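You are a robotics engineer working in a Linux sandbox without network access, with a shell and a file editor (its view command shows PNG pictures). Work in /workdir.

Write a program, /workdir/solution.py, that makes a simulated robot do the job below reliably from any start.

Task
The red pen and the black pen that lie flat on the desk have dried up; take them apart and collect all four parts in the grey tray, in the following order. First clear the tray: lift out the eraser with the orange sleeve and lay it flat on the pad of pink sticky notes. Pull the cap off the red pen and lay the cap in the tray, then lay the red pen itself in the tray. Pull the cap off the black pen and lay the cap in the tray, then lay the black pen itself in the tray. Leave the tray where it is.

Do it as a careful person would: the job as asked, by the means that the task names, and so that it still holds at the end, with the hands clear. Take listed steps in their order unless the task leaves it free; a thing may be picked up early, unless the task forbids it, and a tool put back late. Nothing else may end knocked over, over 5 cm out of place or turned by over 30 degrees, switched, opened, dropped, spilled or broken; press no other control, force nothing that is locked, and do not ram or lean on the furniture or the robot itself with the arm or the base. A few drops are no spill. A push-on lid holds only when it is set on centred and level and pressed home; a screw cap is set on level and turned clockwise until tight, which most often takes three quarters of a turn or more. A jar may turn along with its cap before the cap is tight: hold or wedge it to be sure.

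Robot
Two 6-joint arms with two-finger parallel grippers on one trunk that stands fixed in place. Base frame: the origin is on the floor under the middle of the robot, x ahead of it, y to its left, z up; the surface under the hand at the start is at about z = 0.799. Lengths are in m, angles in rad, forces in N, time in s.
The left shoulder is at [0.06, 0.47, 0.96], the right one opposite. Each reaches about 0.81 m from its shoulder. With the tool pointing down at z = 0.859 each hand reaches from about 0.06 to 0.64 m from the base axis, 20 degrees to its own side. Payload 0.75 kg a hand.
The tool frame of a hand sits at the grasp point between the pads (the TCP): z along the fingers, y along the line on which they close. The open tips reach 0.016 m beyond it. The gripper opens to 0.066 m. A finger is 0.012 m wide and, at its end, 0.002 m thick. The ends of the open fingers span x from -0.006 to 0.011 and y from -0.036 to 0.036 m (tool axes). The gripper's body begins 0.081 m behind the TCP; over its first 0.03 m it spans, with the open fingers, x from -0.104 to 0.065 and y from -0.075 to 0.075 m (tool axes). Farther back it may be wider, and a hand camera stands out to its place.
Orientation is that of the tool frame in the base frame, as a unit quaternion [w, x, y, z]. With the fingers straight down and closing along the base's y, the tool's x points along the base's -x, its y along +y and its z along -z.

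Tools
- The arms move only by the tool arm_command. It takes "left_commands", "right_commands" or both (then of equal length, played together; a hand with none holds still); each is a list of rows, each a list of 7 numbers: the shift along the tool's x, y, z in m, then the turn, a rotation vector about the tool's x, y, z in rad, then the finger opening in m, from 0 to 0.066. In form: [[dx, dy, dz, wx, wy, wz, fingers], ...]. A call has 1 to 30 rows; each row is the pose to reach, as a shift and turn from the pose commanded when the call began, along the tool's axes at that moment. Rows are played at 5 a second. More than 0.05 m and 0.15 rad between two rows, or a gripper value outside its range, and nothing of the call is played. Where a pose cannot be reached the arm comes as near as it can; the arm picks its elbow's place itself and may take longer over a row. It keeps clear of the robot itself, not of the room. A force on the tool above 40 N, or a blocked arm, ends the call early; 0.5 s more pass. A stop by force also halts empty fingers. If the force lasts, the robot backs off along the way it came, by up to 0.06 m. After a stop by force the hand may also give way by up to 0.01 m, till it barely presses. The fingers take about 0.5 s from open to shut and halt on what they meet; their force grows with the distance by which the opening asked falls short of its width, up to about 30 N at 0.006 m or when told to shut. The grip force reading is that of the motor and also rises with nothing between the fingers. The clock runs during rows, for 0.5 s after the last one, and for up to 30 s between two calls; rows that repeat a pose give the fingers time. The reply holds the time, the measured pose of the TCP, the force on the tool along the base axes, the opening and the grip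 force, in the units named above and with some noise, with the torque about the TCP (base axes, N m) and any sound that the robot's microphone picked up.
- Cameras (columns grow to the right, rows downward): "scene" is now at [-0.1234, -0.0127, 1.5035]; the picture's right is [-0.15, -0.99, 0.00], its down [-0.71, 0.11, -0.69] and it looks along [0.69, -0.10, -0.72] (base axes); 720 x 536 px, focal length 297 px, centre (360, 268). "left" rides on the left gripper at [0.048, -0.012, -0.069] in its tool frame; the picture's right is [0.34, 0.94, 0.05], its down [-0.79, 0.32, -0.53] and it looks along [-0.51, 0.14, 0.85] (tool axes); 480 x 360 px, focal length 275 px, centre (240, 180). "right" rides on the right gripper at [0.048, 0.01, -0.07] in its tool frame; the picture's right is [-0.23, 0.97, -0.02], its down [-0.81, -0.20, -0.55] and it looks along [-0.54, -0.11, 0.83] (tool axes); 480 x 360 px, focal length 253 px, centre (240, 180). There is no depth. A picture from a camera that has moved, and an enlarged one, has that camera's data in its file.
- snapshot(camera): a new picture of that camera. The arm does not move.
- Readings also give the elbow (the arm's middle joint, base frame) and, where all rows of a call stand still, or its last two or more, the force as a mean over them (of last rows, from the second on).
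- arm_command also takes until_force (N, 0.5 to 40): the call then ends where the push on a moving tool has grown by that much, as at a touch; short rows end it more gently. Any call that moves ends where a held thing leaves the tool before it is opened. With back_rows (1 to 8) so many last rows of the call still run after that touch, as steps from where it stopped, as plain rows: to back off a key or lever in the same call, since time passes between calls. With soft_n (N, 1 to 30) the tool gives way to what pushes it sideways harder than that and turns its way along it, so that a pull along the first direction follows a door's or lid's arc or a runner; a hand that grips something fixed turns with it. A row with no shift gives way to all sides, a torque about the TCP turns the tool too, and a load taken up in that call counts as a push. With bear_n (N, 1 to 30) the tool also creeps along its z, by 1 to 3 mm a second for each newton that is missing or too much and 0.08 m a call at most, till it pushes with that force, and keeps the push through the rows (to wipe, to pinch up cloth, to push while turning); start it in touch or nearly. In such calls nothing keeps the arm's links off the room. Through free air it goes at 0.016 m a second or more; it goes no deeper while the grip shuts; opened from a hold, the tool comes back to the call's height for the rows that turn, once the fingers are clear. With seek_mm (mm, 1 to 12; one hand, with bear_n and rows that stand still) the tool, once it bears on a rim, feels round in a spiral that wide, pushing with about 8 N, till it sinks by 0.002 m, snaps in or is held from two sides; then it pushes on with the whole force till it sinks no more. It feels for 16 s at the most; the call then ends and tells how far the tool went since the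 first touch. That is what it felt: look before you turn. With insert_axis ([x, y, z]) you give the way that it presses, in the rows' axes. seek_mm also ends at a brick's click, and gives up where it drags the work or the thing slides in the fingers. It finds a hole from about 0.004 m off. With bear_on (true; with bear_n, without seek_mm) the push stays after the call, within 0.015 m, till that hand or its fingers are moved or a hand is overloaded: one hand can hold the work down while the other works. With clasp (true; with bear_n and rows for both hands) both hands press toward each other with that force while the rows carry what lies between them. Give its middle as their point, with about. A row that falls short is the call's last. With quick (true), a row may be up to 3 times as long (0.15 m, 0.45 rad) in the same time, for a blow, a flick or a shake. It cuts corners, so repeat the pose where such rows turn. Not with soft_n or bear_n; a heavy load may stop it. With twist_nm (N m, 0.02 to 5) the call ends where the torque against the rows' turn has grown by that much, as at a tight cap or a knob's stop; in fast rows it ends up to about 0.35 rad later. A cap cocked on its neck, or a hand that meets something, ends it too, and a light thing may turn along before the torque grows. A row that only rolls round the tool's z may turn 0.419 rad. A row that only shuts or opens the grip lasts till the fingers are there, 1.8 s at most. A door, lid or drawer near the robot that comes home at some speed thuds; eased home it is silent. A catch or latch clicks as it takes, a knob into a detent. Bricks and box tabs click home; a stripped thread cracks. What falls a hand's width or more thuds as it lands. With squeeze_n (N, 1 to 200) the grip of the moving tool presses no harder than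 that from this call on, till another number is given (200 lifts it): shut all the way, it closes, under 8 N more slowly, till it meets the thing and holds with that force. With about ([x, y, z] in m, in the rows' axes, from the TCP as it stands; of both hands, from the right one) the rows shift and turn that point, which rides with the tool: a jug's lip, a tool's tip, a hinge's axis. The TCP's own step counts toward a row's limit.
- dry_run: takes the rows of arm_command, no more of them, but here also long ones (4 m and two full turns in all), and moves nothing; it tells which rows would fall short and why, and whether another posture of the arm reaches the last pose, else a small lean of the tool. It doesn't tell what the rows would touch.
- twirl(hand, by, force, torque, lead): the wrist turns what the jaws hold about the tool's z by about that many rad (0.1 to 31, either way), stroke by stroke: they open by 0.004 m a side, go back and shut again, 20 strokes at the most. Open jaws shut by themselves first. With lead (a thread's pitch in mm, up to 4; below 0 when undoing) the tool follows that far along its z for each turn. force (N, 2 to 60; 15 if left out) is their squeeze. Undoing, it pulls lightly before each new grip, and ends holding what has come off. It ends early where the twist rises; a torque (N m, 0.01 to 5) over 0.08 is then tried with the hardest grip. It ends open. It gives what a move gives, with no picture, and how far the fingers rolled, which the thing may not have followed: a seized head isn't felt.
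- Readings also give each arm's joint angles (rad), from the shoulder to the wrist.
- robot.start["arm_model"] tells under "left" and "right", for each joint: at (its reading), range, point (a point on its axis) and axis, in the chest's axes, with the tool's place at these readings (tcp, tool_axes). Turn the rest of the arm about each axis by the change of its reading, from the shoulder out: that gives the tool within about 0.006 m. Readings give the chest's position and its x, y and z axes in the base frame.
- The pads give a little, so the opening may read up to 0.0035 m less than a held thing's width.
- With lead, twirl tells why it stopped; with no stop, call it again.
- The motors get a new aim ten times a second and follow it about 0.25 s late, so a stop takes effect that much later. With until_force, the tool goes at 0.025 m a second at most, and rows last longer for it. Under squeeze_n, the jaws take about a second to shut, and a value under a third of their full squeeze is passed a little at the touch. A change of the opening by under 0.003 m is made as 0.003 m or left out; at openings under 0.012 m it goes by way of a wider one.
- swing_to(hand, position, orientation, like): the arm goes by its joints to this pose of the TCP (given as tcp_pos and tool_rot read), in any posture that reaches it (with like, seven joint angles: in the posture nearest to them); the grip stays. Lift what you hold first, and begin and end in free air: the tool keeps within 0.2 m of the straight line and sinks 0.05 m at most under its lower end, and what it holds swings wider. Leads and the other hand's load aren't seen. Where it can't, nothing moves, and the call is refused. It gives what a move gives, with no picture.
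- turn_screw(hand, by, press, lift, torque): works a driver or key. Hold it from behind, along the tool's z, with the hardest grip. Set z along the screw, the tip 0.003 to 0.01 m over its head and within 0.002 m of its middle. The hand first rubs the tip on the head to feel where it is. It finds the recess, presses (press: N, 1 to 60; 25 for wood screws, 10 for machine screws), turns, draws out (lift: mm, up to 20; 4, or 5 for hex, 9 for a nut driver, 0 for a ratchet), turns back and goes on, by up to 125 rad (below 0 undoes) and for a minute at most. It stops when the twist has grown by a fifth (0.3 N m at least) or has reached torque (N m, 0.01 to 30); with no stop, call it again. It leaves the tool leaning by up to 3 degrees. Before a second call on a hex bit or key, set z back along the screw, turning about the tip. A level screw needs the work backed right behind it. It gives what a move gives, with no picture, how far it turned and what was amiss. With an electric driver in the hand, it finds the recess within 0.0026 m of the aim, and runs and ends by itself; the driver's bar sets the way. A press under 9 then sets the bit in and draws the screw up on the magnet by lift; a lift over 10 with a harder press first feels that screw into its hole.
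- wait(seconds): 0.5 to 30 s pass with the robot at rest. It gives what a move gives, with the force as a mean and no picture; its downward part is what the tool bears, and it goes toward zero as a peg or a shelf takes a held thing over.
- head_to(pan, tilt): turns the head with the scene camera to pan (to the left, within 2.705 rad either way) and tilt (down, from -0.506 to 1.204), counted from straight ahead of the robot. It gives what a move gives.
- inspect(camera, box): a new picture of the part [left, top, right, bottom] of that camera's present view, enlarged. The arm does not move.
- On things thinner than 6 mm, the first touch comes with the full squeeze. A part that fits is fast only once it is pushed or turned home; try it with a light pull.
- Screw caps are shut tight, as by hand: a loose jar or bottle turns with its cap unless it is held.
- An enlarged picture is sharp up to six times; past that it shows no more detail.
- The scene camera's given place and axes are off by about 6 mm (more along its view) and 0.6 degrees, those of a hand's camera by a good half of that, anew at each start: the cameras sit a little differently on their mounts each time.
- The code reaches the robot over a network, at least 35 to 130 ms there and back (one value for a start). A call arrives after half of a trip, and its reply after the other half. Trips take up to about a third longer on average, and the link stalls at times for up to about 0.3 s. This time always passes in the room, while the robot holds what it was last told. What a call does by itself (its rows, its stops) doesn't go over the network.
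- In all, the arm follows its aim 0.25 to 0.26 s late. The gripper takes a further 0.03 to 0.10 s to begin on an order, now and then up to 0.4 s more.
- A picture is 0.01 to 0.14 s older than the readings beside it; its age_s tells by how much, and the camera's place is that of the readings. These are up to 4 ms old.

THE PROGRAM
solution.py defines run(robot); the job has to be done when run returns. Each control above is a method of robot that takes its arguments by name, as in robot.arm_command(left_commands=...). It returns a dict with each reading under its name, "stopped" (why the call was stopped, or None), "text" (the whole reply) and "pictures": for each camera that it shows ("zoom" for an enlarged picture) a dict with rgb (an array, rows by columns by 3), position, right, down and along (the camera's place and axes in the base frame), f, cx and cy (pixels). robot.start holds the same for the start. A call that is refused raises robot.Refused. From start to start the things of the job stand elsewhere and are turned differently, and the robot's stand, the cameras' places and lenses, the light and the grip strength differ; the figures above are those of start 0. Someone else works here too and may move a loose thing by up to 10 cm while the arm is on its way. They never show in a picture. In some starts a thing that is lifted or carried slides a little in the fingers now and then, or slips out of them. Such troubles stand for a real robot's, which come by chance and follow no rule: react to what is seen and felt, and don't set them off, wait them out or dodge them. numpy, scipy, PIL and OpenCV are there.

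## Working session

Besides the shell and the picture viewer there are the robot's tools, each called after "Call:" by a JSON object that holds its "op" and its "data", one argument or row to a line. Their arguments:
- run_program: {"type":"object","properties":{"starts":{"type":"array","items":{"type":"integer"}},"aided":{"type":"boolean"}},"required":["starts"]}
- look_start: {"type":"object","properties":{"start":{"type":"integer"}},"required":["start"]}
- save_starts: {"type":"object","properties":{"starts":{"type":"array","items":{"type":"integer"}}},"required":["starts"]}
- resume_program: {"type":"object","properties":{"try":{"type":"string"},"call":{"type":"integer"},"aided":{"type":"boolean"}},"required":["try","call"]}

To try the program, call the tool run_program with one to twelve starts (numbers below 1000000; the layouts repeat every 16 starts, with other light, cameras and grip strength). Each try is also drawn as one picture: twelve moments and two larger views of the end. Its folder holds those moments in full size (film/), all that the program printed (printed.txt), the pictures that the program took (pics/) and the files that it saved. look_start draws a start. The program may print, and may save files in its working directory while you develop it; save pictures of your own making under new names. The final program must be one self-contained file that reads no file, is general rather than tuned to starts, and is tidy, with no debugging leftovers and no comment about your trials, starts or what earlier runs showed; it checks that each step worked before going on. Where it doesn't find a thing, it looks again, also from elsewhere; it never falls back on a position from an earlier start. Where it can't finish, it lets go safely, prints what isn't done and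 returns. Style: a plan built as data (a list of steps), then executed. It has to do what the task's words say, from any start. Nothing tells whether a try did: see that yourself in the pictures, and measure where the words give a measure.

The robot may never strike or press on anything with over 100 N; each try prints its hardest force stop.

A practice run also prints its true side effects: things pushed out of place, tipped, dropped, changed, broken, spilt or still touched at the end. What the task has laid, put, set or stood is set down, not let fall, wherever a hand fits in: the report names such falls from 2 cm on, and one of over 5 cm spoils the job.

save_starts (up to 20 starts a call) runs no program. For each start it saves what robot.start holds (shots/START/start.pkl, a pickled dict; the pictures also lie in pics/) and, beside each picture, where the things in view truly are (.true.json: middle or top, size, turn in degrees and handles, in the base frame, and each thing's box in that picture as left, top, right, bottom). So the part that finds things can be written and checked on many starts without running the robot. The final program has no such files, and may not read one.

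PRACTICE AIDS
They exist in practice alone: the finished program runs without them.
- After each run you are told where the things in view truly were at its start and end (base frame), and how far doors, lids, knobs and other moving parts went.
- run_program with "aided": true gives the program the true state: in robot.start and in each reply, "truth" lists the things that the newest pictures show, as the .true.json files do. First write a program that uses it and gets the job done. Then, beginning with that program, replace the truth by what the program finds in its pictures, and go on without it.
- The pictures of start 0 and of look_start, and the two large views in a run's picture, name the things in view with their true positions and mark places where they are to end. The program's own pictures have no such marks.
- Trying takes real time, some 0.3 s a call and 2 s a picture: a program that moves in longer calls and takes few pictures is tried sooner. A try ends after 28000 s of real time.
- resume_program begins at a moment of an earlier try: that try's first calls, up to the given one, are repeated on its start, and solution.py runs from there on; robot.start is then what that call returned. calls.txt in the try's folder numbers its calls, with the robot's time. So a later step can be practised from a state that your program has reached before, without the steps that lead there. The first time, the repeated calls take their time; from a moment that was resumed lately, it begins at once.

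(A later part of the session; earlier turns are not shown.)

View /tmp/m0.png

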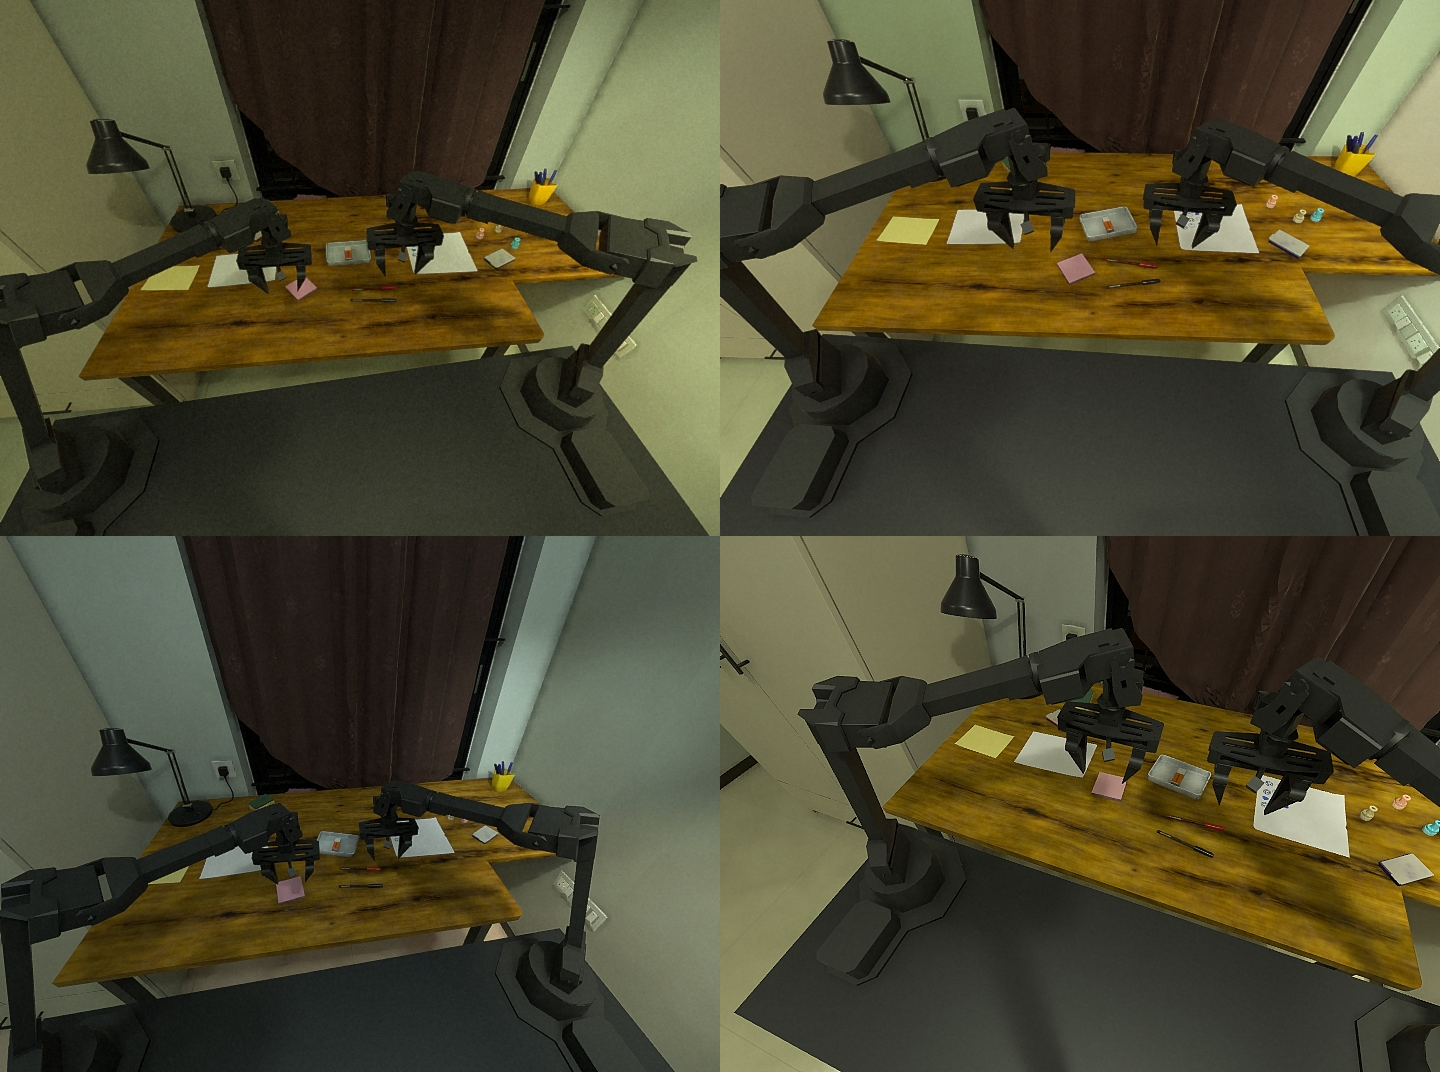

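View /tmp/m3.png

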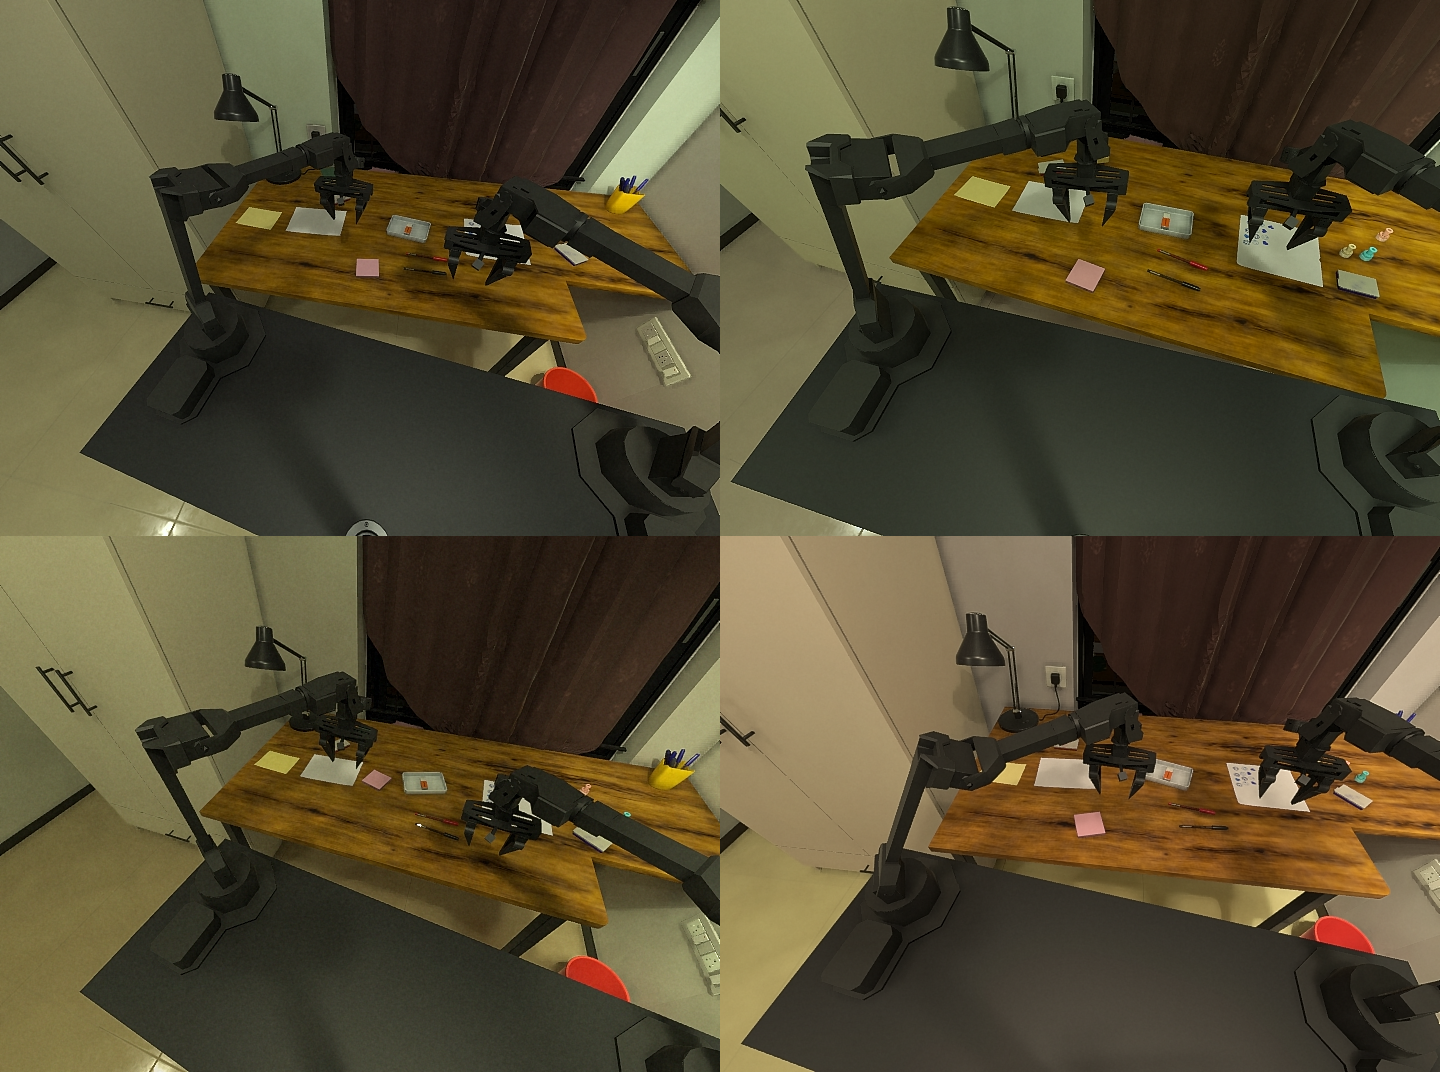

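```bash
cd /workdir; python3 -c "
from PIL import Image
W=Image.new('RGB',(1440,1440))
for i in range(12):
    W.paste(Image.open(f'shots/{i//2+1}/pics/000_'+['left','right'][i%2]+'.png'),((i%3)*480,(i//3)*360))
W.save(f'/tmp/h.png')
import pickle,numpy as np
from scipy.spatial.transform import Rotation as R
np.set_printoptions(precision=3,suppress=True)
for s in range(20):
    d=pickle.load(open(f'shots/{s}/start.pkl','rb'))
    for h in ['left','right']:
        q=d[h+'_tool_rot'];M=R.from_quat(q[1:]+q[:1]).as_matrix();p=d['pictures'][h]
        print(s,h,M.T@(p['position']-d[h+'_tcp_pos']),M.T@p['along'],M.T@p['right'],p['f'],p['rgb'].shape)
    print(d['pictures']['scene']['position'],d['chest position'],d['pictures']['scene']['rgb'].shape)
"
```

```text
0 left [ 0.048 -0.013 -0.069] [-0.51   0.142  0.848] [0.345 0.937 0.05 ] 275.2 (360, 480, 3)
0 right [ 0.048  0.01  -0.071] [-0.544 -0.108  0.832] [-0.226  0.974 -0.021] 252.6 (360, 480, 3)
[-0.123 -0.013  1.504] [-0.0, -0.0002, 0.9599] (536, 720, 3)
1 left [ 0.049 -0.009 -0.071] [-0.564  0.099  0.82 ] [ 0.172  0.985 -0.001] 245.7 (360, 480, 3)
1 right [ 0.055  0.009 -0.069] [-0.5   -0.193  0.844] [-0.255  0.965  0.069] 226.7 (360, 480, 3)
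[-0.127  0.006  1.497] [0.0, 0.0001, 0.9601] (536, 720, 3)
2 left [ 0.052 -0.009 -0.071] [-0.618  0.232  0.751] [0.352 0.936 0.001] 232.3 (360, 480, 3)
2 right [ 0.05   0.018 -0.074] [-0.623 -0.134  0.771] [-0.266  0.963 -0.048] 228.5 (360, 480, 3)
[-0.116 -0.014  1.52 ] [0.0, -0.0001, 0.96] (536, 720, 3)
3 left [ 0.049 -0.017 -0.071] [-0.539  0.146  0.83 ] [0.295 0.955 0.023] 259.7 (360, 480, 3)
3 right [ 0.057  0.017 -0.074] [-0.572 -0.13   0.81 ] [-0.316  0.946 -0.071] 272.3 (360, 480, 3)
[-0.131  0.028  1.498] [0.0002, -0.0001, 0.96] (536, 720, 3)
4 left [ 0.052 -0.017 -0.071] [-0.63   0.153  0.762] [0.317 0.946 0.072] 256.2 (360, 480, 3)
4 right [ 0.048  0.011 -0.072] [-0.521 -0.087  0.849] [-0.205  0.978 -0.025] 223.9 (360, 480, 3)
[-0.121 -0.     1.506] [0.0001, -0.0001, 0.9601] (536, 720, 3)
5 left [ 0.049 -0.018 -0.073] [-0.5    0.171  0.849] [0.345 0.939 0.014] 245.1 (360, 480, 3)
5 right [ 0.047  0.018 -0.07 ] [-0.571 -0.125  0.811] [-0.191  0.982  0.017] 264.1 (360, 480, 3)
[-0.129  0.021  1.498] [0.0, 0.0001, 0.9601] (536, 720, 3)
6 left [ 0.049 -0.013 -0.072] [-0.55   0.098  0.829] [0.261 0.964 0.059] 261.5 (360, 480, 3)
6 right [ 0.048  0.012 -0.069] [-0.616 -0.105  0.781] [-0.251  0.966 -0.069] 247.7 (360, 480, 3)
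[-0.138 -0.024  1.488] [-0.0, -0.0, 0.9598] (536, 720, 3)
7 left [ 0.052 -0.015 -0.069] [-0.551  0.192  0.812] [0.356 0.934 0.021] 258.9 (360, 480, 3)
7 right [ 0.054  0.014 -0.071] [-0.585 -0.088  0.806] [-0.264  0.96  -0.087] 219.5 (360, 480, 3)
[-0.119 -0.012  1.502] [-0.0001, -0.0002, 0.9597] (536, 720, 3)
8 left [ 0.048 -0.015 -0.072] [-0.575  0.182  0.798] [ 0.296  0.955 -0.005] 236.6 (360, 480, 3)
8 right [ 0.056  0.02  -0.075] [-0.517 -0.132  0.846] [-0.177  0.983  0.044] 265.3 (360, 480, 3)
[-0.117  0.02   1.519] [0.0001, -0.0002, 0.9599] (536, 720, 3)
9 left [ 0.053 -0.01  -0.071] [-0.597  0.226  0.769] [ 0.272  0.96  -0.071] 241.4 (360, 480, 3)
9 right [ 0.053  0.013 -0.071] [-0.589 -0.119  0.799] [-0.253  0.966 -0.043] 258.1 (360, 480, 3)
[-0.12  -0.001  1.508] [-0.0001, 0.0001, 0.96] (536, 720, 3)
10 left [ 0.053 -0.015 -0.072] [-0.578  0.094  0.81 ] [0.221 0.974 0.045] 229.2 (360, 480, 3)
10 right [ 0.05   0.014 -0.073] [-0.584 -0.203  0.786] [-0.218  0.972  0.088] 240.5 (360, 480, 3)
[-0.116  0.006  1.502] [0.0, -0.0001, 0.9601] (536, 720, 3)
11 left [ 0.05  -0.008 -0.07 ] [-0.584  0.121  0.802] [0.205 0.979 0.002] 268.3 (360, 480, 3)
11 right [ 0.049  0.019 -0.07 ] [-0.595 -0.12   0.795] [-0.25   0.967 -0.042] 266.7 (360, 480, 3)
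[-0.138 -0.004  1.484] [0.0, 0.0003, 0.9598] (536, 720, 3)
12 left [ 0.05  -0.01  -0.073] [-0.527  0.119  0.841] [0.327 0.942 0.072] 227.4 (360, 480, 3)
12 right [ 0.052  0.013 -0.071] [-0.588 -0.115  0.8  ] [-0.166  0.986  0.02 ] 268.9 (360, 480, 3)
[-0.129  0.024  1.499] [0.0, -0.0001, 0.9601] (536, 720, 3)
13 left [ 0.048 -0.019 -0.073] [-0.618  0.166  0.768] [ 0.189  0.98  -0.06 ] 226.3 (360, 480, 3)
13 right [ 0.05   0.017 -0.073] [-0.528 -0.105  0.843] [-0.294  0.953 -0.066] 229.0 (360, 480, 3)
[-0.132  0.019  1.493] [-0.0, -0.0002, 0.9601] (536, 720, 3)
14 left [ 0.052 -0.01  -0.072] [-0.611  0.215  0.761] [ 0.232  0.969 -0.088] 270.0 (360, 480, 3)
14 right [ 0.052  0.018 -0.069] [-0.576 -0.096  0.812] [-0.3    0.949 -0.101] 248.7 (360, 480, 3)
[-0.13   0.034  1.503] [0.0001, 0.0, 0.9599] (536, 720, 3)
15 left [ 0.057 -0.012 -0.073] [-0.622  0.099  0.777] [0.272 0.958 0.095] 251.7 (360, 480, 3)
15 right [ 0.047  0.01  -0.07 ] [-0.583 -0.095  0.806] [-0.302  0.947 -0.107] 259.3 (360, 480, 3)
[-0.127  0.019  1.5  ] [-0.0001, -0.0001, 0.96] (536, 720, 3)
16 left [ 0.054 -0.021 -0.073] [-0.596  0.104  0.796] [0.223 0.974 0.039] 237.9 (360, 480, 3)
16 right [ 0.049  0.014 -0.07 ] [-0.544 -0.134  0.829] [-0.309  0.95  -0.049] 252.7 (360, 480, 3)
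[-0.119 -0.002  1.509] [0.0, 0.0001, 0.96] (536, 720, 3)
17 left [ 0.049 -0.013 -0.073] [-0.526  0.172  0.833] [ 0.29   0.957 -0.015] 220.9 (360, 480, 3)
17 right [ 0.05   0.008 -0.072] [-0.568 -0.167  0.806] [-0.318  0.948 -0.028] 226.2 (360, 480, 3)
[-0.116  0.011  1.517] [0.0, 0.0, 0.9599] (536, 720, 3)
18 left [ 0.056 -0.015 -0.072] [-0.525  0.192  0.829] [0.356 0.935 0.009] 261.1 (360, 480, 3)
18 right [ 0.054  0.015 -0.07 ] [-0.562 -0.13   0.817] [-0.208  0.978  0.013] 262.2 (360, 480, 3)
[-0.116 -0.001  1.516] [0.0, -0.0002, 0.9602] (536, 720, 3)
19 left [ 0.048 -0.013 -0.069] [-0.514  0.169  0.841] [0.327 0.945 0.01 ] 258.0 (360, 480, 3)
19 right [ 0.05   0.013 -0.073] [-0.619 -0.151  0.771] [-0.205  0.978  0.027] 227.2 (360, 480, 3)
[-0.118  0.016  1.515] [-0.0, 0.0, 0.96] (536, 720, 3)
```

View /tmp/h.png

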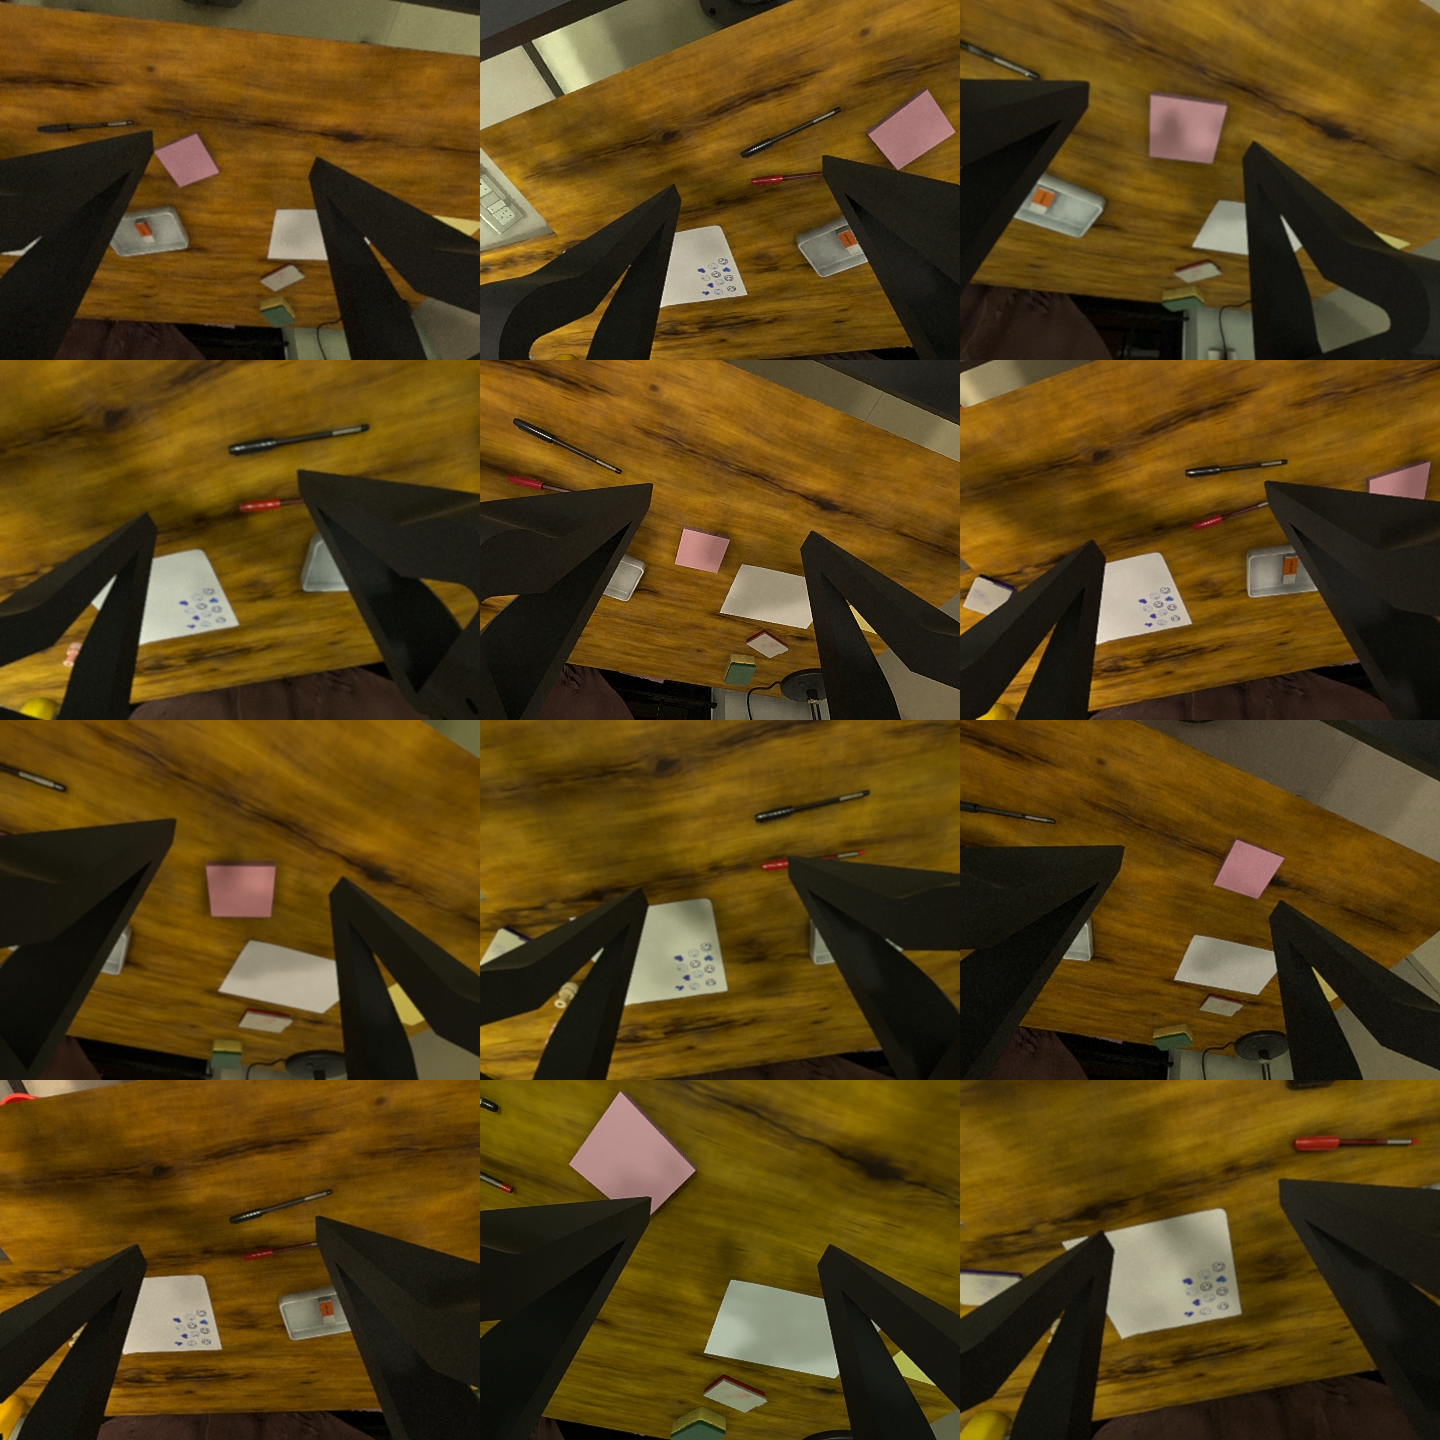

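```bash
cd /workdir; mkdir -p dev; cat > dev/base0.py <<'E'
import numpy as np, pickle, time
from scipy.spatial.transform import Rotation as Rot
np.set_printoptions(precision=4, suppress=True, linewidth=200)
def mat(q): return Rot.from_quat([q[1],q[2],q[3],q[0]]).as_matrix()
def quat(M):
    q=Rot.from_matrix(M).as_quat(); return [float(q[3]),float(q[0]),float(q[1]),float(q[2])]
def orient(yaw, lean):
    """tool x horizontal direction yaw; lean>0: fingers point toward +x (camera on top)"""
    h=np.array([np.cos(yaw),np.sin(yaw),0]); u=np.array([0,0,1.])
    x=h*np.cos(lean)+u*np.sin(lean); z=h*np.sin(lean)-u*np.cos(lean)
    return np.column_stack([x,np.cross(z,x),z])
class B:
    def __init__(s,robot):
        s.r=robot; s.last=robot.start; s.log=[('start',{},robot.start)]; s.open={'left':0.066,'right':0.066}
    def call(s,name,**k):
        t=time.time()
        o=getattr(s.r,name)(**k)
        s.log.append((name,k,o))
        if 'left_tcp_pos' in o: s.last=o
        if o.get('stopped'): print('STOP',name,o['stopped'])
        return o
    def pose(s,h): return np.array(s.last[h+'_tcp_pos']), mat(s.last[h+'_tool_rot'])
    def rows(s,h,dp,dR=None,n=None,step=0.03,rstep=0.12,hold=0):
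        p,R=s.pose(h); d=R.T@np.array(dp,float); w=np.zeros(3) if dR is None else Rot.from_matrix(R.T@dR@R).as_rotvec()
        if n is None: n=int(max(1,np.ceil(np.linalg.norm(d)/step),np.ceil(np.linalg.norm(w)/rstep)))
        r=[[*map(float,d*(i+1)/n),*map(float,w*(i+1)/n),s.open[h]] for i in range(n)]
        return r+[r[-1]]*hold
    def goto(s,h,p1,R1=None,it=1,**k):
        for i in range(it):
            p,R=s.pose(h)
            o=s.call('arm_command',**{h+'_commands':s.rows(h,np.array(p1)-p,None if R1 is None else R1@R.T)},**k)
            p,R=s.pose(h)
            print('goto',h,np.array(p1),'err',(p-p1)*1000,'rot',0 if R1 is None else np.degrees(Rot.from_matrix(R@R1.T).as_rotvec()),'F',o[h+'_contact_force'],'q',o[h+'_joint angles'],'t',o['t'])
        return o
    def shift(s,h,dp,n=None,hold=0,**k):
        o=s.call('arm_command',**{h+'_commands':s.rows(h,dp,n=n,hold=hold)},**k)
        print('shift',h,dp,'pos',o[h+'_tcp_pos'],o[h+'_tool_rot'],'F',o[h+'_contact_force'],'w',o[h+'_width'],o[h+'_gripper_force'],'t',o['t'])
        return o
    def grip(s,h,w,**k):
        s.open[h]=w
        return s.shift(h,[0,0,0],n=1,hold=2,**k)
    def save(s): pickle.dump(s.log,open('log.pkl','wb'))
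E
cat dev/base0.py > solution.py; cat >> solution.py <<'E'
def run(robot):
    b=B(robot)
    try:
        print([a for a in dir(robot) if not a.startswith('_')])
        o=b.call('head_to',pan=0.0,tilt=0.85); print(o['text'],list(o.keys()),list(o.get('pictures',{}).keys()))
        o=b.call('inspect',camera='scene',box=[380,160,520,300]); print(o['text'],{k:(v if k!='rgb' else v.shape) for k,v in o['pictures']['zoom'].items()})
        o=b.goto('left',[0.35,0.42,1.02],orient(np.pi,0)); print(o['text'],list(o.get('pictures',{}).keys()))
        b.goto('right',[0.35,-0.42,1.02],orient(np.pi,0))
        o=b.call('inspect',camera='scene',box=[240,180,480,360])
        o=b.call('inspect',camera='scene',box=[330,220,450,310])
        print(o.get('truth'))
        b.goto('left',[0.46,-0.10,0.92],orient(-np.pi/2,0.45),it=3)
        o=b.call('snapshot',camera='left'); print(o['text'])
        b.goto('left',[0.467,-0.11,0.86],orient(-np.pi/2-0.1,0.45),it=3)
        o=b.call('snapshot',camera='left')
        b.goto('right',[0.45,-0.27,0.92],orient(np.pi/2,0.45),it=3)
        o=b.call('snapshot',camera='right')
        b.goto('right',[0.458,-0.2,0.86],orient(np.pi/2-0.1,0.45),it=3)
        o=b.call('snapshot',camera='right')
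        o=b.call('snapshot',camera='left')
        o=b.call('inspect',camera='scene',box=[300,160,540,340])
    finally:
        b.save()
E
```

```text
(no output)
```

Call:
{"op": "run_program", "data": {
  "starts": [0],
  "aided": true
}}

```text
start 0: the program ran to its end; ended at 23 s after 24 calls; force stops 0; side effects: none; picture: runs/002_start0/film.png
truly, at the start (base frame, m): eraser middle [0.633, -0.082, 0.809], turned -2.0 degrees; pink sticky notes middle [0.501, 0.082, 0.803], turned -146.0 degrees; red pen middle [0.464, -0.138, 0.804], turned -6.0 degrees; grey stamp tray middle [0.633, -0.082, 0.81], turned -2.0 degrees; grey stamp tray top [0.633, -0.082, 0.803], turned -2.0 degrees; black pen middle [0.419, -0.128, 0.804], turned -10.0 degrees; black pen cap middle [0.411, -0.18, 0.805], turned -10.0 degrees; red pen cap middle [0.459, -0.19, 0.805], turned -6.0 degrees; blank white sheet middle [0.624, 0.272, 0.799], its own corners [[0.551, 0.377, 0.802], [0.55, 0.167, 0.802], [0.698, 0.166, 0.799], [0.699, 0.376, 0.799]], 100% lying open; stamped sheet middle [0.603, -0.401, 0.799], its own corners [[0.513, -0.288, 0.801], [0.492, -0.5, 0.799], [0.696, -0.517, 0.802], [0.712, -0.303, 0.799]], 100% lying open
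truly, at the end (base frame, m): eraser middle [0.633, -0.082, 0.809], turned -2.0 degrees; pink sticky notes middle [0.501, 0.082, 0.803], turned -146.0 degrees; red pen middle [0.464, -0.138, 0.804], turned -6.0 degrees; grey stamp tray middle [0.633, -0.082, 0.81], turned -2.0 degrees; grey stamp tray top [0.633, -0.082, 0.803], turned -2.0 degrees; black pen middle [0.419, -0.128, 0.804], turned -10.0 degrees; red pen cap middle [0.459, -0.19, 0.805], turned -6.0 degrees; black pen cap middle [0.411, -0.18, 0.805], turned -10.0 degrees; stamped sheet middle [0.603, -0.401, 0.799], its own corners [[0.513, -0.288, 0.801], [0.492, -0.5, 0.799], [0.696, -0.517, 0.802], [0.712, -0.303, 0.799]], 100% lying open; blank white sheet middle [0.624, 0.272, 0.799], its own corners [[0.551, 0.377, 0.802], [0.55, 0.167, 0.802], [0.698, 0.166, 0.799], [0.699, 0.376, 0.799]], 100% lying open; violet ink pad lid middle [0.53, -0.592, 0.811], turned to -0.0 degrees (shut 0.0, open 178.0); violet ink pad middle [0.53, -0.593, 0.804], turned -69.0 degrees; pink stamp middle [0.659, -0.58, 0.818], turned -66.0 degrees; pink stamp cap middle [0.659, -0.58, 0.804], turned -66.0 degrees
truly, parts that move: violet ink pad lid turns from 0 (shut) to 178 (open) degrees: -0 at the start, -0 to -0 on the way, -0 at the end
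'centre': [0.624, 0.272, 0.799], 'corners': [[0.698, 0.166, 0.799], [0.699, 0.376, 0.799], [0.551, 0.377, 0.802], [0.55, 0.167, 0.802]], 'top_z': 0.802, 'own_corners': [[0.551, 0.377, 0.802], [0.55, 0.167, 0.802], [0.698, 0.166, 0.799], [0.699, 0.376, 0.799]], 'lies_open': 1.0}, {'name': 'pink stamp', 'centre': [0.659, -0.58, 0.818], 'size': [0.024, 0.024, 0.032], 'yaw': -66.0, 'tilt': 180, 'foot_top_z': [0.802, 0.834]}, {'name': 'teal stamp', 'centre': [0.59, -0.682, 0.818], 'size': [0.024, 0.024, 0.032], 'yaw': 120.0, 'tilt': 180, 'foot_top_z': [0.802, 0.834]}]
goto left [ 0.46 -0.1   0.92] err [-12.8  59.1  18.3] rot [ 2.502  -3.0913 -9.8683] F [-6.7, 9.4, 0.5] q [0.834, 1.079, 0.0, 0.248, 0.284, 1.524, 2.248] t 10.7
goto left [ 0.46 -0.1   0.92] err [-13.8  58.1  16.3] rot [ 2.5984 -2.7625 -9.5238] F [-7.4, 8.6, 0.3] q [0.838, 1.079, 0.0, 0.255, 0.284, 1.52, 2.258] t 11.5
goto left [ 0.46 -0.1   0.92] err [-13.7  58.   16.6] rot [ 2.5353 -2.8212 -9.4191] F [-8.0, 10.0, 1.0] q [0.838, 1.075, 0.0, 0.26, 0.284, 1.517, 2.258] t 12.3
taken
goto left [ 0.467 -0.11   0.86 ] err [-20.3  65.5  76.9] rot [ 1.9479 -3.1587 -3.6431] F [-1.5, 3.1, 4.9] q [0.84, 1.084, 0.0, 0.243, 0.284, 1.515, 2.262] t 13.1
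goto left [ 0.467 -0.11   0.86 ] err [-21.   64.6  69.4] rot [ 2.3855 -2.6953 -3.3405] F [-5.7, 6.9, 2.6] q [0.841, 1.091, 0.0, 0.255, 0.284, 1.506, 2.267] t 13.9
goto left [ 0.467 -0.11   0.86 ] err [-20.3  63.7  67.5] rot [ 2.2191 -2.8444 -3.3016] F [-4.5, 6.0, 3.0] q [0.841, 1.098, 0.0, 0.248, 0.284, 1.503, 2.267] t 14.7
goto right [ 0.45 -0.27  0.92] err [-1.8 -3.1  7.5] rot [-0.2069 -0.8736  0.5482] F [-13.9, -5.0, 0.8] q [0.279, 0.246, 0.0, 1.77, 0.499, 1.044, 1.599] t 18.1
goto right [ 0.45 -0.27  0.92] err [-0.6 -0.1  0.9] rot [-0.1099 -0.0857 -0.3523] F [-13.5, -4.7, 0.3] q [0.284, 0.265, 0.0, 1.765, 0.504, 1.033, 1.614] t 18.9
goto right [ 0.45 -0.27  0.92] err [ 1.1  0.7 -0.2] rot [-0.0489  0.0114 -0.4129] F [-15.3, -3.4, -0.4] q [0.284, 0.272, 0.0, 1.758, 0.506, 1.035, 1.614] t 19.7
goto right [ 0.458 -0.2    0.86 ] err [-2.3 -1.   1.5] rot [0.1506 0.1047 0.5176] F [-12.4, -6.8, 2.6] q [0.438, 0.429, 0.0, 1.73, 0.545, 0.82, 1.754] t 21.1
goto right [ 0.458 -0.2    0.86 ] err [ 1.   1.3 -1.2] rot [0.1733 0.1941 0.1194] F [-11.0, -6.9, 3.7] q [0.442, 0.445, 0.0, 1.716, 0.545, 0.817, 1.765] t 21.9
goto right [ 0.458 -0.2    0.86 ] err [ 2.   1.9 -1. ] rot [ 0.2151 -0.1852 -0.045 ] F [4.2, 0.7, 4.2] q [0.442, 0.445, 0.0, 1.716, 0.545, 0.81, 1.765] t 22.7
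```

```bash
cd /workdir; ls -R runs | head -80; cut -c1-400 runs/002_start0/printed.txt | head -70; cat runs/002_start0/calls.txt | cut -c1-200
python3 -c "
import pickle
L=pickle.load(open('runs/002_start0/log.pkl','rb'))
print(L[7][2]['text']);print(L[8][2]['text'])
"
```

```text
runs:
002_start0

runs/002_start0:
calls.txt
film
film.png
log.pkl
pics
printed.txt
solution.py

runs/002_start0/film:
00_0s.png
01_0s.png
02_6s.png
03_6s.png
04_6s.png
05_12s.png
06_12s.png
07_18s.png
08_18s.png
09_18s.png
10_23s.png
11_23s.png

runs/002_start0/pics:
000_left.json
000_left.png
000_right.json
000_right.png
000_scene.json
000_scene.png
002_zoom.json
002_zoom.png
006_zoom.json
006_zoom.png
007_zoom.json
007_zoom.png
012_left.json
012_left.png
016_left.json
016_left.png
021_right.json
021_right.png
025_right.json
025_right.png
026_left.json
026_left.png
027_zoom.json
027_zoom.png
['Refused', 'start']
t: 1.2
left_tcp_pos: [0.3408, 0.096, 0.9972]
left_tool_rot: [-0.004, 0.0, 1.0, 0.006]
left_contact_force: [-2.4, 2.9, -1.3]
left_wrist_torque: [0.06, 0.1, -0.02]
left_width: 0.0659
left_gripper_force: 0.0
left_joint angles: [0.927, 0.398, 0.0, 1.227, 0.0, 1.531, 0.925]
left_elbow: [0.1629, 0.3328, 1.2128]
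right_tcp_pos: [0.3124, -0.1675, 1.0459]
right_tool_rot: [-0.004, -0.001, 1.0, -0.004]
right_contact_force: [0.4, 1.1, 0.1]
right_wrist_torque: [-0.12, 0.0, 0.0]
right_width: 0.0659
right_gripper_force: 0.0
right_joint angles: [0.874, 0.124, 0.0, 1.461, 0.0, 1.567, 0.873]
right_elbow: [0.1219, -0.3959, 1.25]
chest position: [-0.0, -0.0002, 0.9599]
chest axes: [[1.0, 0.0, 0.0], [0.0, 1.0, 0.0], [0.0, 0.0, 1.0]]
head pan, tilt: [0.0, 0.848] ['stopped', 'text', 't', 'left_tcp_pos', 'left_tool_rot', 'left_contact_force', 'left_wrist_torque', 'left_width', 'left_gripper_force', 'left_joint angles', 'left_elbow', 'right_tcp_pos', 'right_tool_rot', 'right_contact_force', 'right_wrist_torque', 'right_width', 'right_gripper_force', 'right_joint angles', 'right_elbow', 'chest position', 'chest axes', 'head pan, t
3.83 times; it has an f, cx and cy of its own {'position': array([-0.1249,  0.    ,  1.4996]), 'right': array([ 0.0005, -1.    ,  0.    ]), 'down': array([-0.7505, -0.0004, -0.6609]), 'along': array([ 0.6609,  0.0003, -0.7505]), 'f': 1137.3, 'cx': 15.4, 'cy': 413.5, 'age_s': 0.039, 'rgb': (536, 720, 3)}
goto left [0.35 0.42 1.02] err [ 2.5 -0.9 -6.2] rot [-0.4584  0.6875  0.    ] F [15.8, -4.1, 2.4] q [0.166, -0.183, 0.0, 1.93, 0.009, 1.407, 0.164] t 4.0
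t: 4.0
left_tcp_pos: [0.3525, 0.4191, 1.0138]
left_tool_rot: [-0.006, 0.0, 1.0, -0.004]
left_contact_force: [15.8, -4.1, 2.4]
left_wrist_torque: [0.09, -0.15, 0.03]
left_width: 0.0659
left_gripper_force: 0.0
left_joint angles: [0.166, -0.183, 0.0, 1.93, 0.009, 1.407, 0.164]
left_elbow: [0.0641, 0.4691, 1.2661]
right_tcp_pos: [0.3124, -0.1674, 1.0459]
right_tool_rot: [-0.004, -0.001, 1.0, -0.004]
right_contact_force: [0.8, 2.1, 1.9]
right_wrist_torque: [-0.14, 0.02, -0.05]
right_width: 0.0659
right_gripper_force: 0.1
right_joint angles: [0.874, 0.124, 0.0, 1.461, 0.0, 1.567, 0.873]
right_elbow: [0.1219, -0.3959, 1.25]
left joints allow a turn about the tool's z of: [3.142, -2.793]
chest position: [-0.0, -0.0002, 0.9599]
chest axes: [[1.0, 0.0, 0.0], [0.0, 1.0, 0.0], [0.0, 0.0, 1.0]]
head pan, tilt: [0.0, 0.848] []
goto right [ 0.35 -0.42  1.02] err [ 1.6  2.  -5.5] rot [0.3438 0.8021 0.    ] F [14.7, 2.7, 3.5] q [0.171, -0.185, 0.0, 1.929, 0.009, 1.412, 0.168] t 6.4
[{'name': 'eraser', 'centre': [0.633, -0.082, 0.809], 'size': [0.066, 0.023, 0.012], 'yaw': -2.0, 'tilt': 0, 'foot_top_z': [0.803, 0.815]}, {'name': 'pink sticky notes', 'centre': [0.501, 0.082, 0.803], 'size': [0.071, 0.071, 0.009], 'yaw': -146.0, 'tilt': 0, 'foot_top_z': [0.799, 0.808]}, {'name': 'red pen', 'centre': [0.464, -0.138, 0.804], 'size': [0.008, 0.008, 0.13], 'yaw': -6.0, 'tilt': 89, 
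goto left [ 0.46 -0.1   0.92] err [-12.8  59.1  18.3] rot [ 2.502  -3.0913 -9.8683] F [-6.7, 9.4, 0.5] q [0.834, 1.079, 0.0, 0.248, 0.284, 1.524, 2.248] t 10.7
goto left [ 0.46 -0.1   0.92] err [-13.8  58.1  16.3] rot [ 2.5984 -2.7625 -9.5238] F [-7.4, 8.6, 0.3] q [0.838, 1.079, 0.0, 0.255, 0.284, 1.52, 2.258] t 11.5
goto left [ 0.46 -0.1   0.92] err [-13.7  58.   16.6] rot [ 2.5353 -2.8212 -9.4191] F [-8.0, 10.0, 1.0] q [0.838, 1.075, 0.0, 0.26, 0.284, 1.517, 2.258] t 12.3
taken
goto left [ 0.467 -0.11   0.86 ] err [-20.3  65.5  76.9] rot [ 1.9479 -3.1587 -3.6431] F [-1.5, 3.1, 4.9] q [0.84, 1.084, 0.0, 0.243, 0.284, 1.515, 2.262] t 13.1
goto left [ 0.467 -0.11   0.86 ] err [-21.   64.6  69.4] rot [ 2.3855 -2.6953 -3.3405] F [-5.7, 6.9, 2.6] q [0.841, 1.091, 0.0, 0.255, 0.284, 1.506, 2.267] t 13.9
goto left [ 0.467 -0.11   0.86 ] err [-20.3  63.7  67.5] rot [ 2.2191 -2.8444 -3.3016] F [-4.5, 6.0, 3.0] q [0.841, 1.098, 0.0, 0.248, 0.284, 1.503, 2.267] t 14.7
goto right [ 0.45 -0.27  0.92] err [-1.8 -3.1  7.5] rot [-0.2069 -0.8736  0.5482] F [-13.9, -5.0, 0.8] q [0.279, 0.246, 0.0, 1.77, 0.499, 1.044, 1.599] t 18.1
goto right [ 0.45 -0.27  0.92] err [-0.6 -0.1  0.9] rot [-0.1099 -0.0857 -0.3523] F [-13.5, -4.7, 0.3] q [0.284, 0.265, 0.0, 1.765, 0.504, 1.033, 1.614] t 18.9
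goto right [ 0.45 -0.27  0.92] err [ 1.1  0.7 -0.2] rot [-0.0489  0.0114 -0.4129] F [-15.3, -3.4, -0.4] q [0.284, 0.272, 0.0, 1.758, 0.506, 1.035, 1.614] t 19.7
goto right [ 0.458 -0.2    0.86 ] err [-2.3 -1.   1.5] rot [0.1506 0.1047 0.5176] F [-12.4, -6.8, 2.6] q [0.438, 0.429, 0.0, 1.73, 0.545, 0.82, 1.754] t 21.1
goto right [ 0.458 -0.2    0.86 ] err [ 1.   1.3 -1.2] rot [0.1733 0.1941 0.1194] F [-11.0, -6.9, 3.7] q [0.442, 0.445, 0.0, 1.716, 0.545, 0.817, 1.765] t 21.9
goto right [ 0.458 -0.2    0.86 ] err [ 2.   1.9 -1. ] rot [ 0.2151 -0.1852 -0.045 ] F [4.2, 0.7, 4.2] q [0.442, 0.445, 0.0, 1.716, 0.545, 0.81, 1.765] t 22.7
1 1.2 s head_to
2 1.2 s inspect
3 4.0 s arm_command
4 6.4 s arm_command
5 6.5 s inspect
6 6.5 s inspect
7 10.7 s arm_command
8 11.5 s arm_command
9 12.3 s arm_command
10 12.3 s snapshot
11 13.1 s arm_command
12 13.9 s arm_command
13 14.7 s arm_command
14 14.8 s snapshot
15 18.1 s arm_command
16 18.9 s arm_command
17 19.7 s arm_command
18 19.8 s snapshot
19 21.1 s arm_command
20 21.9 s arm_command
21 22.7 s arm_command
22 22.8 s snapshot
23 22.8 s snapshot
24 22.9 s inspect
t: 10.7
left_tcp_pos: [0.4472, -0.0409, 0.9383]
left_tool_rot: [-0.137, -0.626, 0.753, -0.147]
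left_contact_force: [-6.7, 9.4, 0.5]
left_wrist_torque: [-0.37, -0.24, 0.05]
left_width: 0.0659
left_gripper_force: 0.1
left_joint angles: [0.834, 1.079, 0.0, 0.248, 0.284, 1.524, 2.248]
left_elbow: [0.256, 0.2529, 1.0489]
left hand out of reach, approached as far as the arm can: row 17 (row 17: the arm is stretched; short by 0.031 m and 0.087 rad)
right_tcp_pos: [0.3516, -0.4193, 1.0143]
right_tool_rot: [-0.007, 0.001, 1.0, 0.004]
right_contact_force: [15.0, 3.5, 3.7]
right_wrist_torque: [-0.15, 0.3, -0.03]
right_width: 0.0659
right_gripper_force: 0.0
right_joint angles: [0.166, -0.187, 0.0, 1.93, 0.009, 1.412, 0.164]
right_elbow: [0.0629, -0.4701, 1.266]
left joints allow a turn about the tool's z of: [5.236, -0.698]
chest position: [-0.0, -0.0002, 0.9599]
chest axes: [[1.0, 0.0, 0.0], [0.0, 1.0, 0.0], [0.0, 0.0, 1.0]]
head pan, tilt: [0.0, 0.848]
t: 11.5
left_tcp_pos: [0.4462, -0.0419, 0.9363]
left_tool_rot: [-0.138, -0.629, 0.751, -0.145]
left_contact_force: [-7.4, 8.6, 0.3]
left_wrist_torque: [0.03, 0.11, -0.1]
left_width: 0.0659
left_gripper_force: 0.1
left_joint angles: [0.838, 1.079, 0.0, 0.255, 0.284, 1.52, 2.258]
left_elbow: [0.256, 0.2529, 1.0489]
left hand out of reach, approached as far as the arm can: row 1 (row 1: the arm is stretched; short by 0.019 m and 0.052 rad)
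right_tcp_pos: [0.3516, -0.4193, 1.0143]
right_tool_rot: [-0.007, 0.001, 1.0, 0.004]
right_contact_force: [14.4, 4.2, 4.3]
right_wrist_torque: [-0.16, 0.31, -0.03]
right_width: 0.0659
right_gripper_force: 0.0
right_joint angles: [0.166, -0.187, 0.0, 1.93, 0.009, 1.412, 0.164]
right_elbow: [0.0629, -0.4701, 1.266]
left joints allow a turn about the tool's z of: [5.236, -0.698]
chest position: [-0.0, -0.0002, 0.9599]
chest axes: [[1.0, 0.0, 0.0], [0.0, 1.0, 0.0], [0.0, 0.0, 1.0]]
head pan, tilt: [0.0, 0.848]
```

View /workdir/runs/002_start0/film.png

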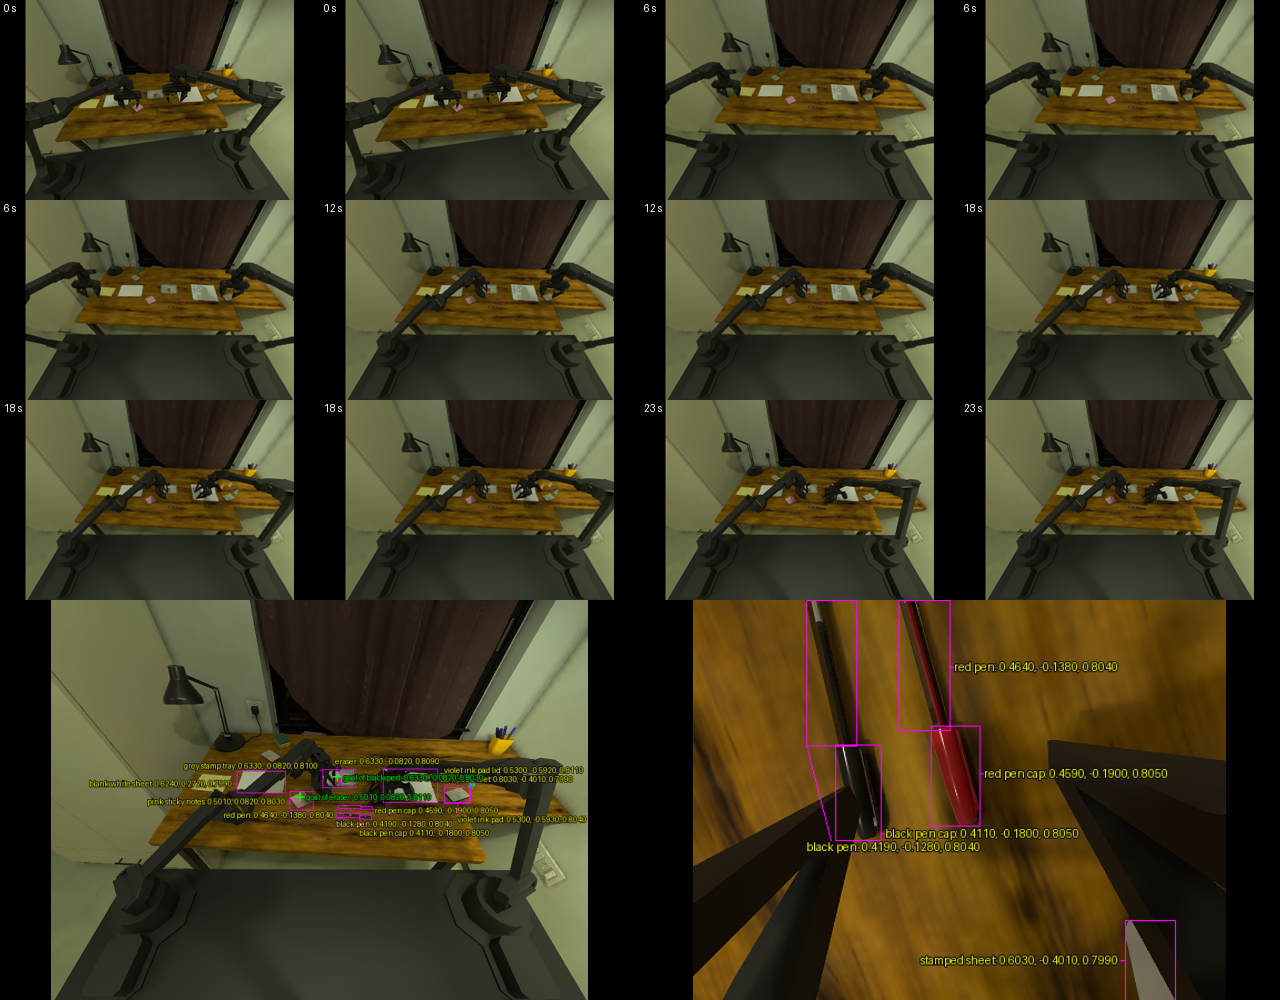

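```bash
cd /workdir; cat > dev/mont.py <<'E'
import sys
from PIL import Image
def mont(files,out,cols=2,scale=1.0):
    ims=[Image.open(f).convert('RGB') if isinstance(f,str) else Image.fromarray(f) for f in files]
    ims=[i.resize((int(i.width*scale),int(i.height*scale)),Image.LANCZOS) for i in ims]
    w=max(i.width for i in ims);h=max(i.height for i in ims)
    W=Image.new('RGB',(w*cols,h*((len(ims)+cols-1)//cols)))
    for k,i in enumerate(ims): W.paste(i,((k%cols)*w,(k//cols)*h))
    W.save(out)
if __name__=='__main__':
    mont(sys.argv[4:],sys.argv[1],int(sys.argv[2]),float(sys.argv[3]))
E
cd runs/002_start0/pics; python3 /workdir/dev/mont.py /tmp/a.png 2 1 002_zoom.png 006_zoom.png 007_zoom.png 027_zoom.png
```

```text
(no output)
```

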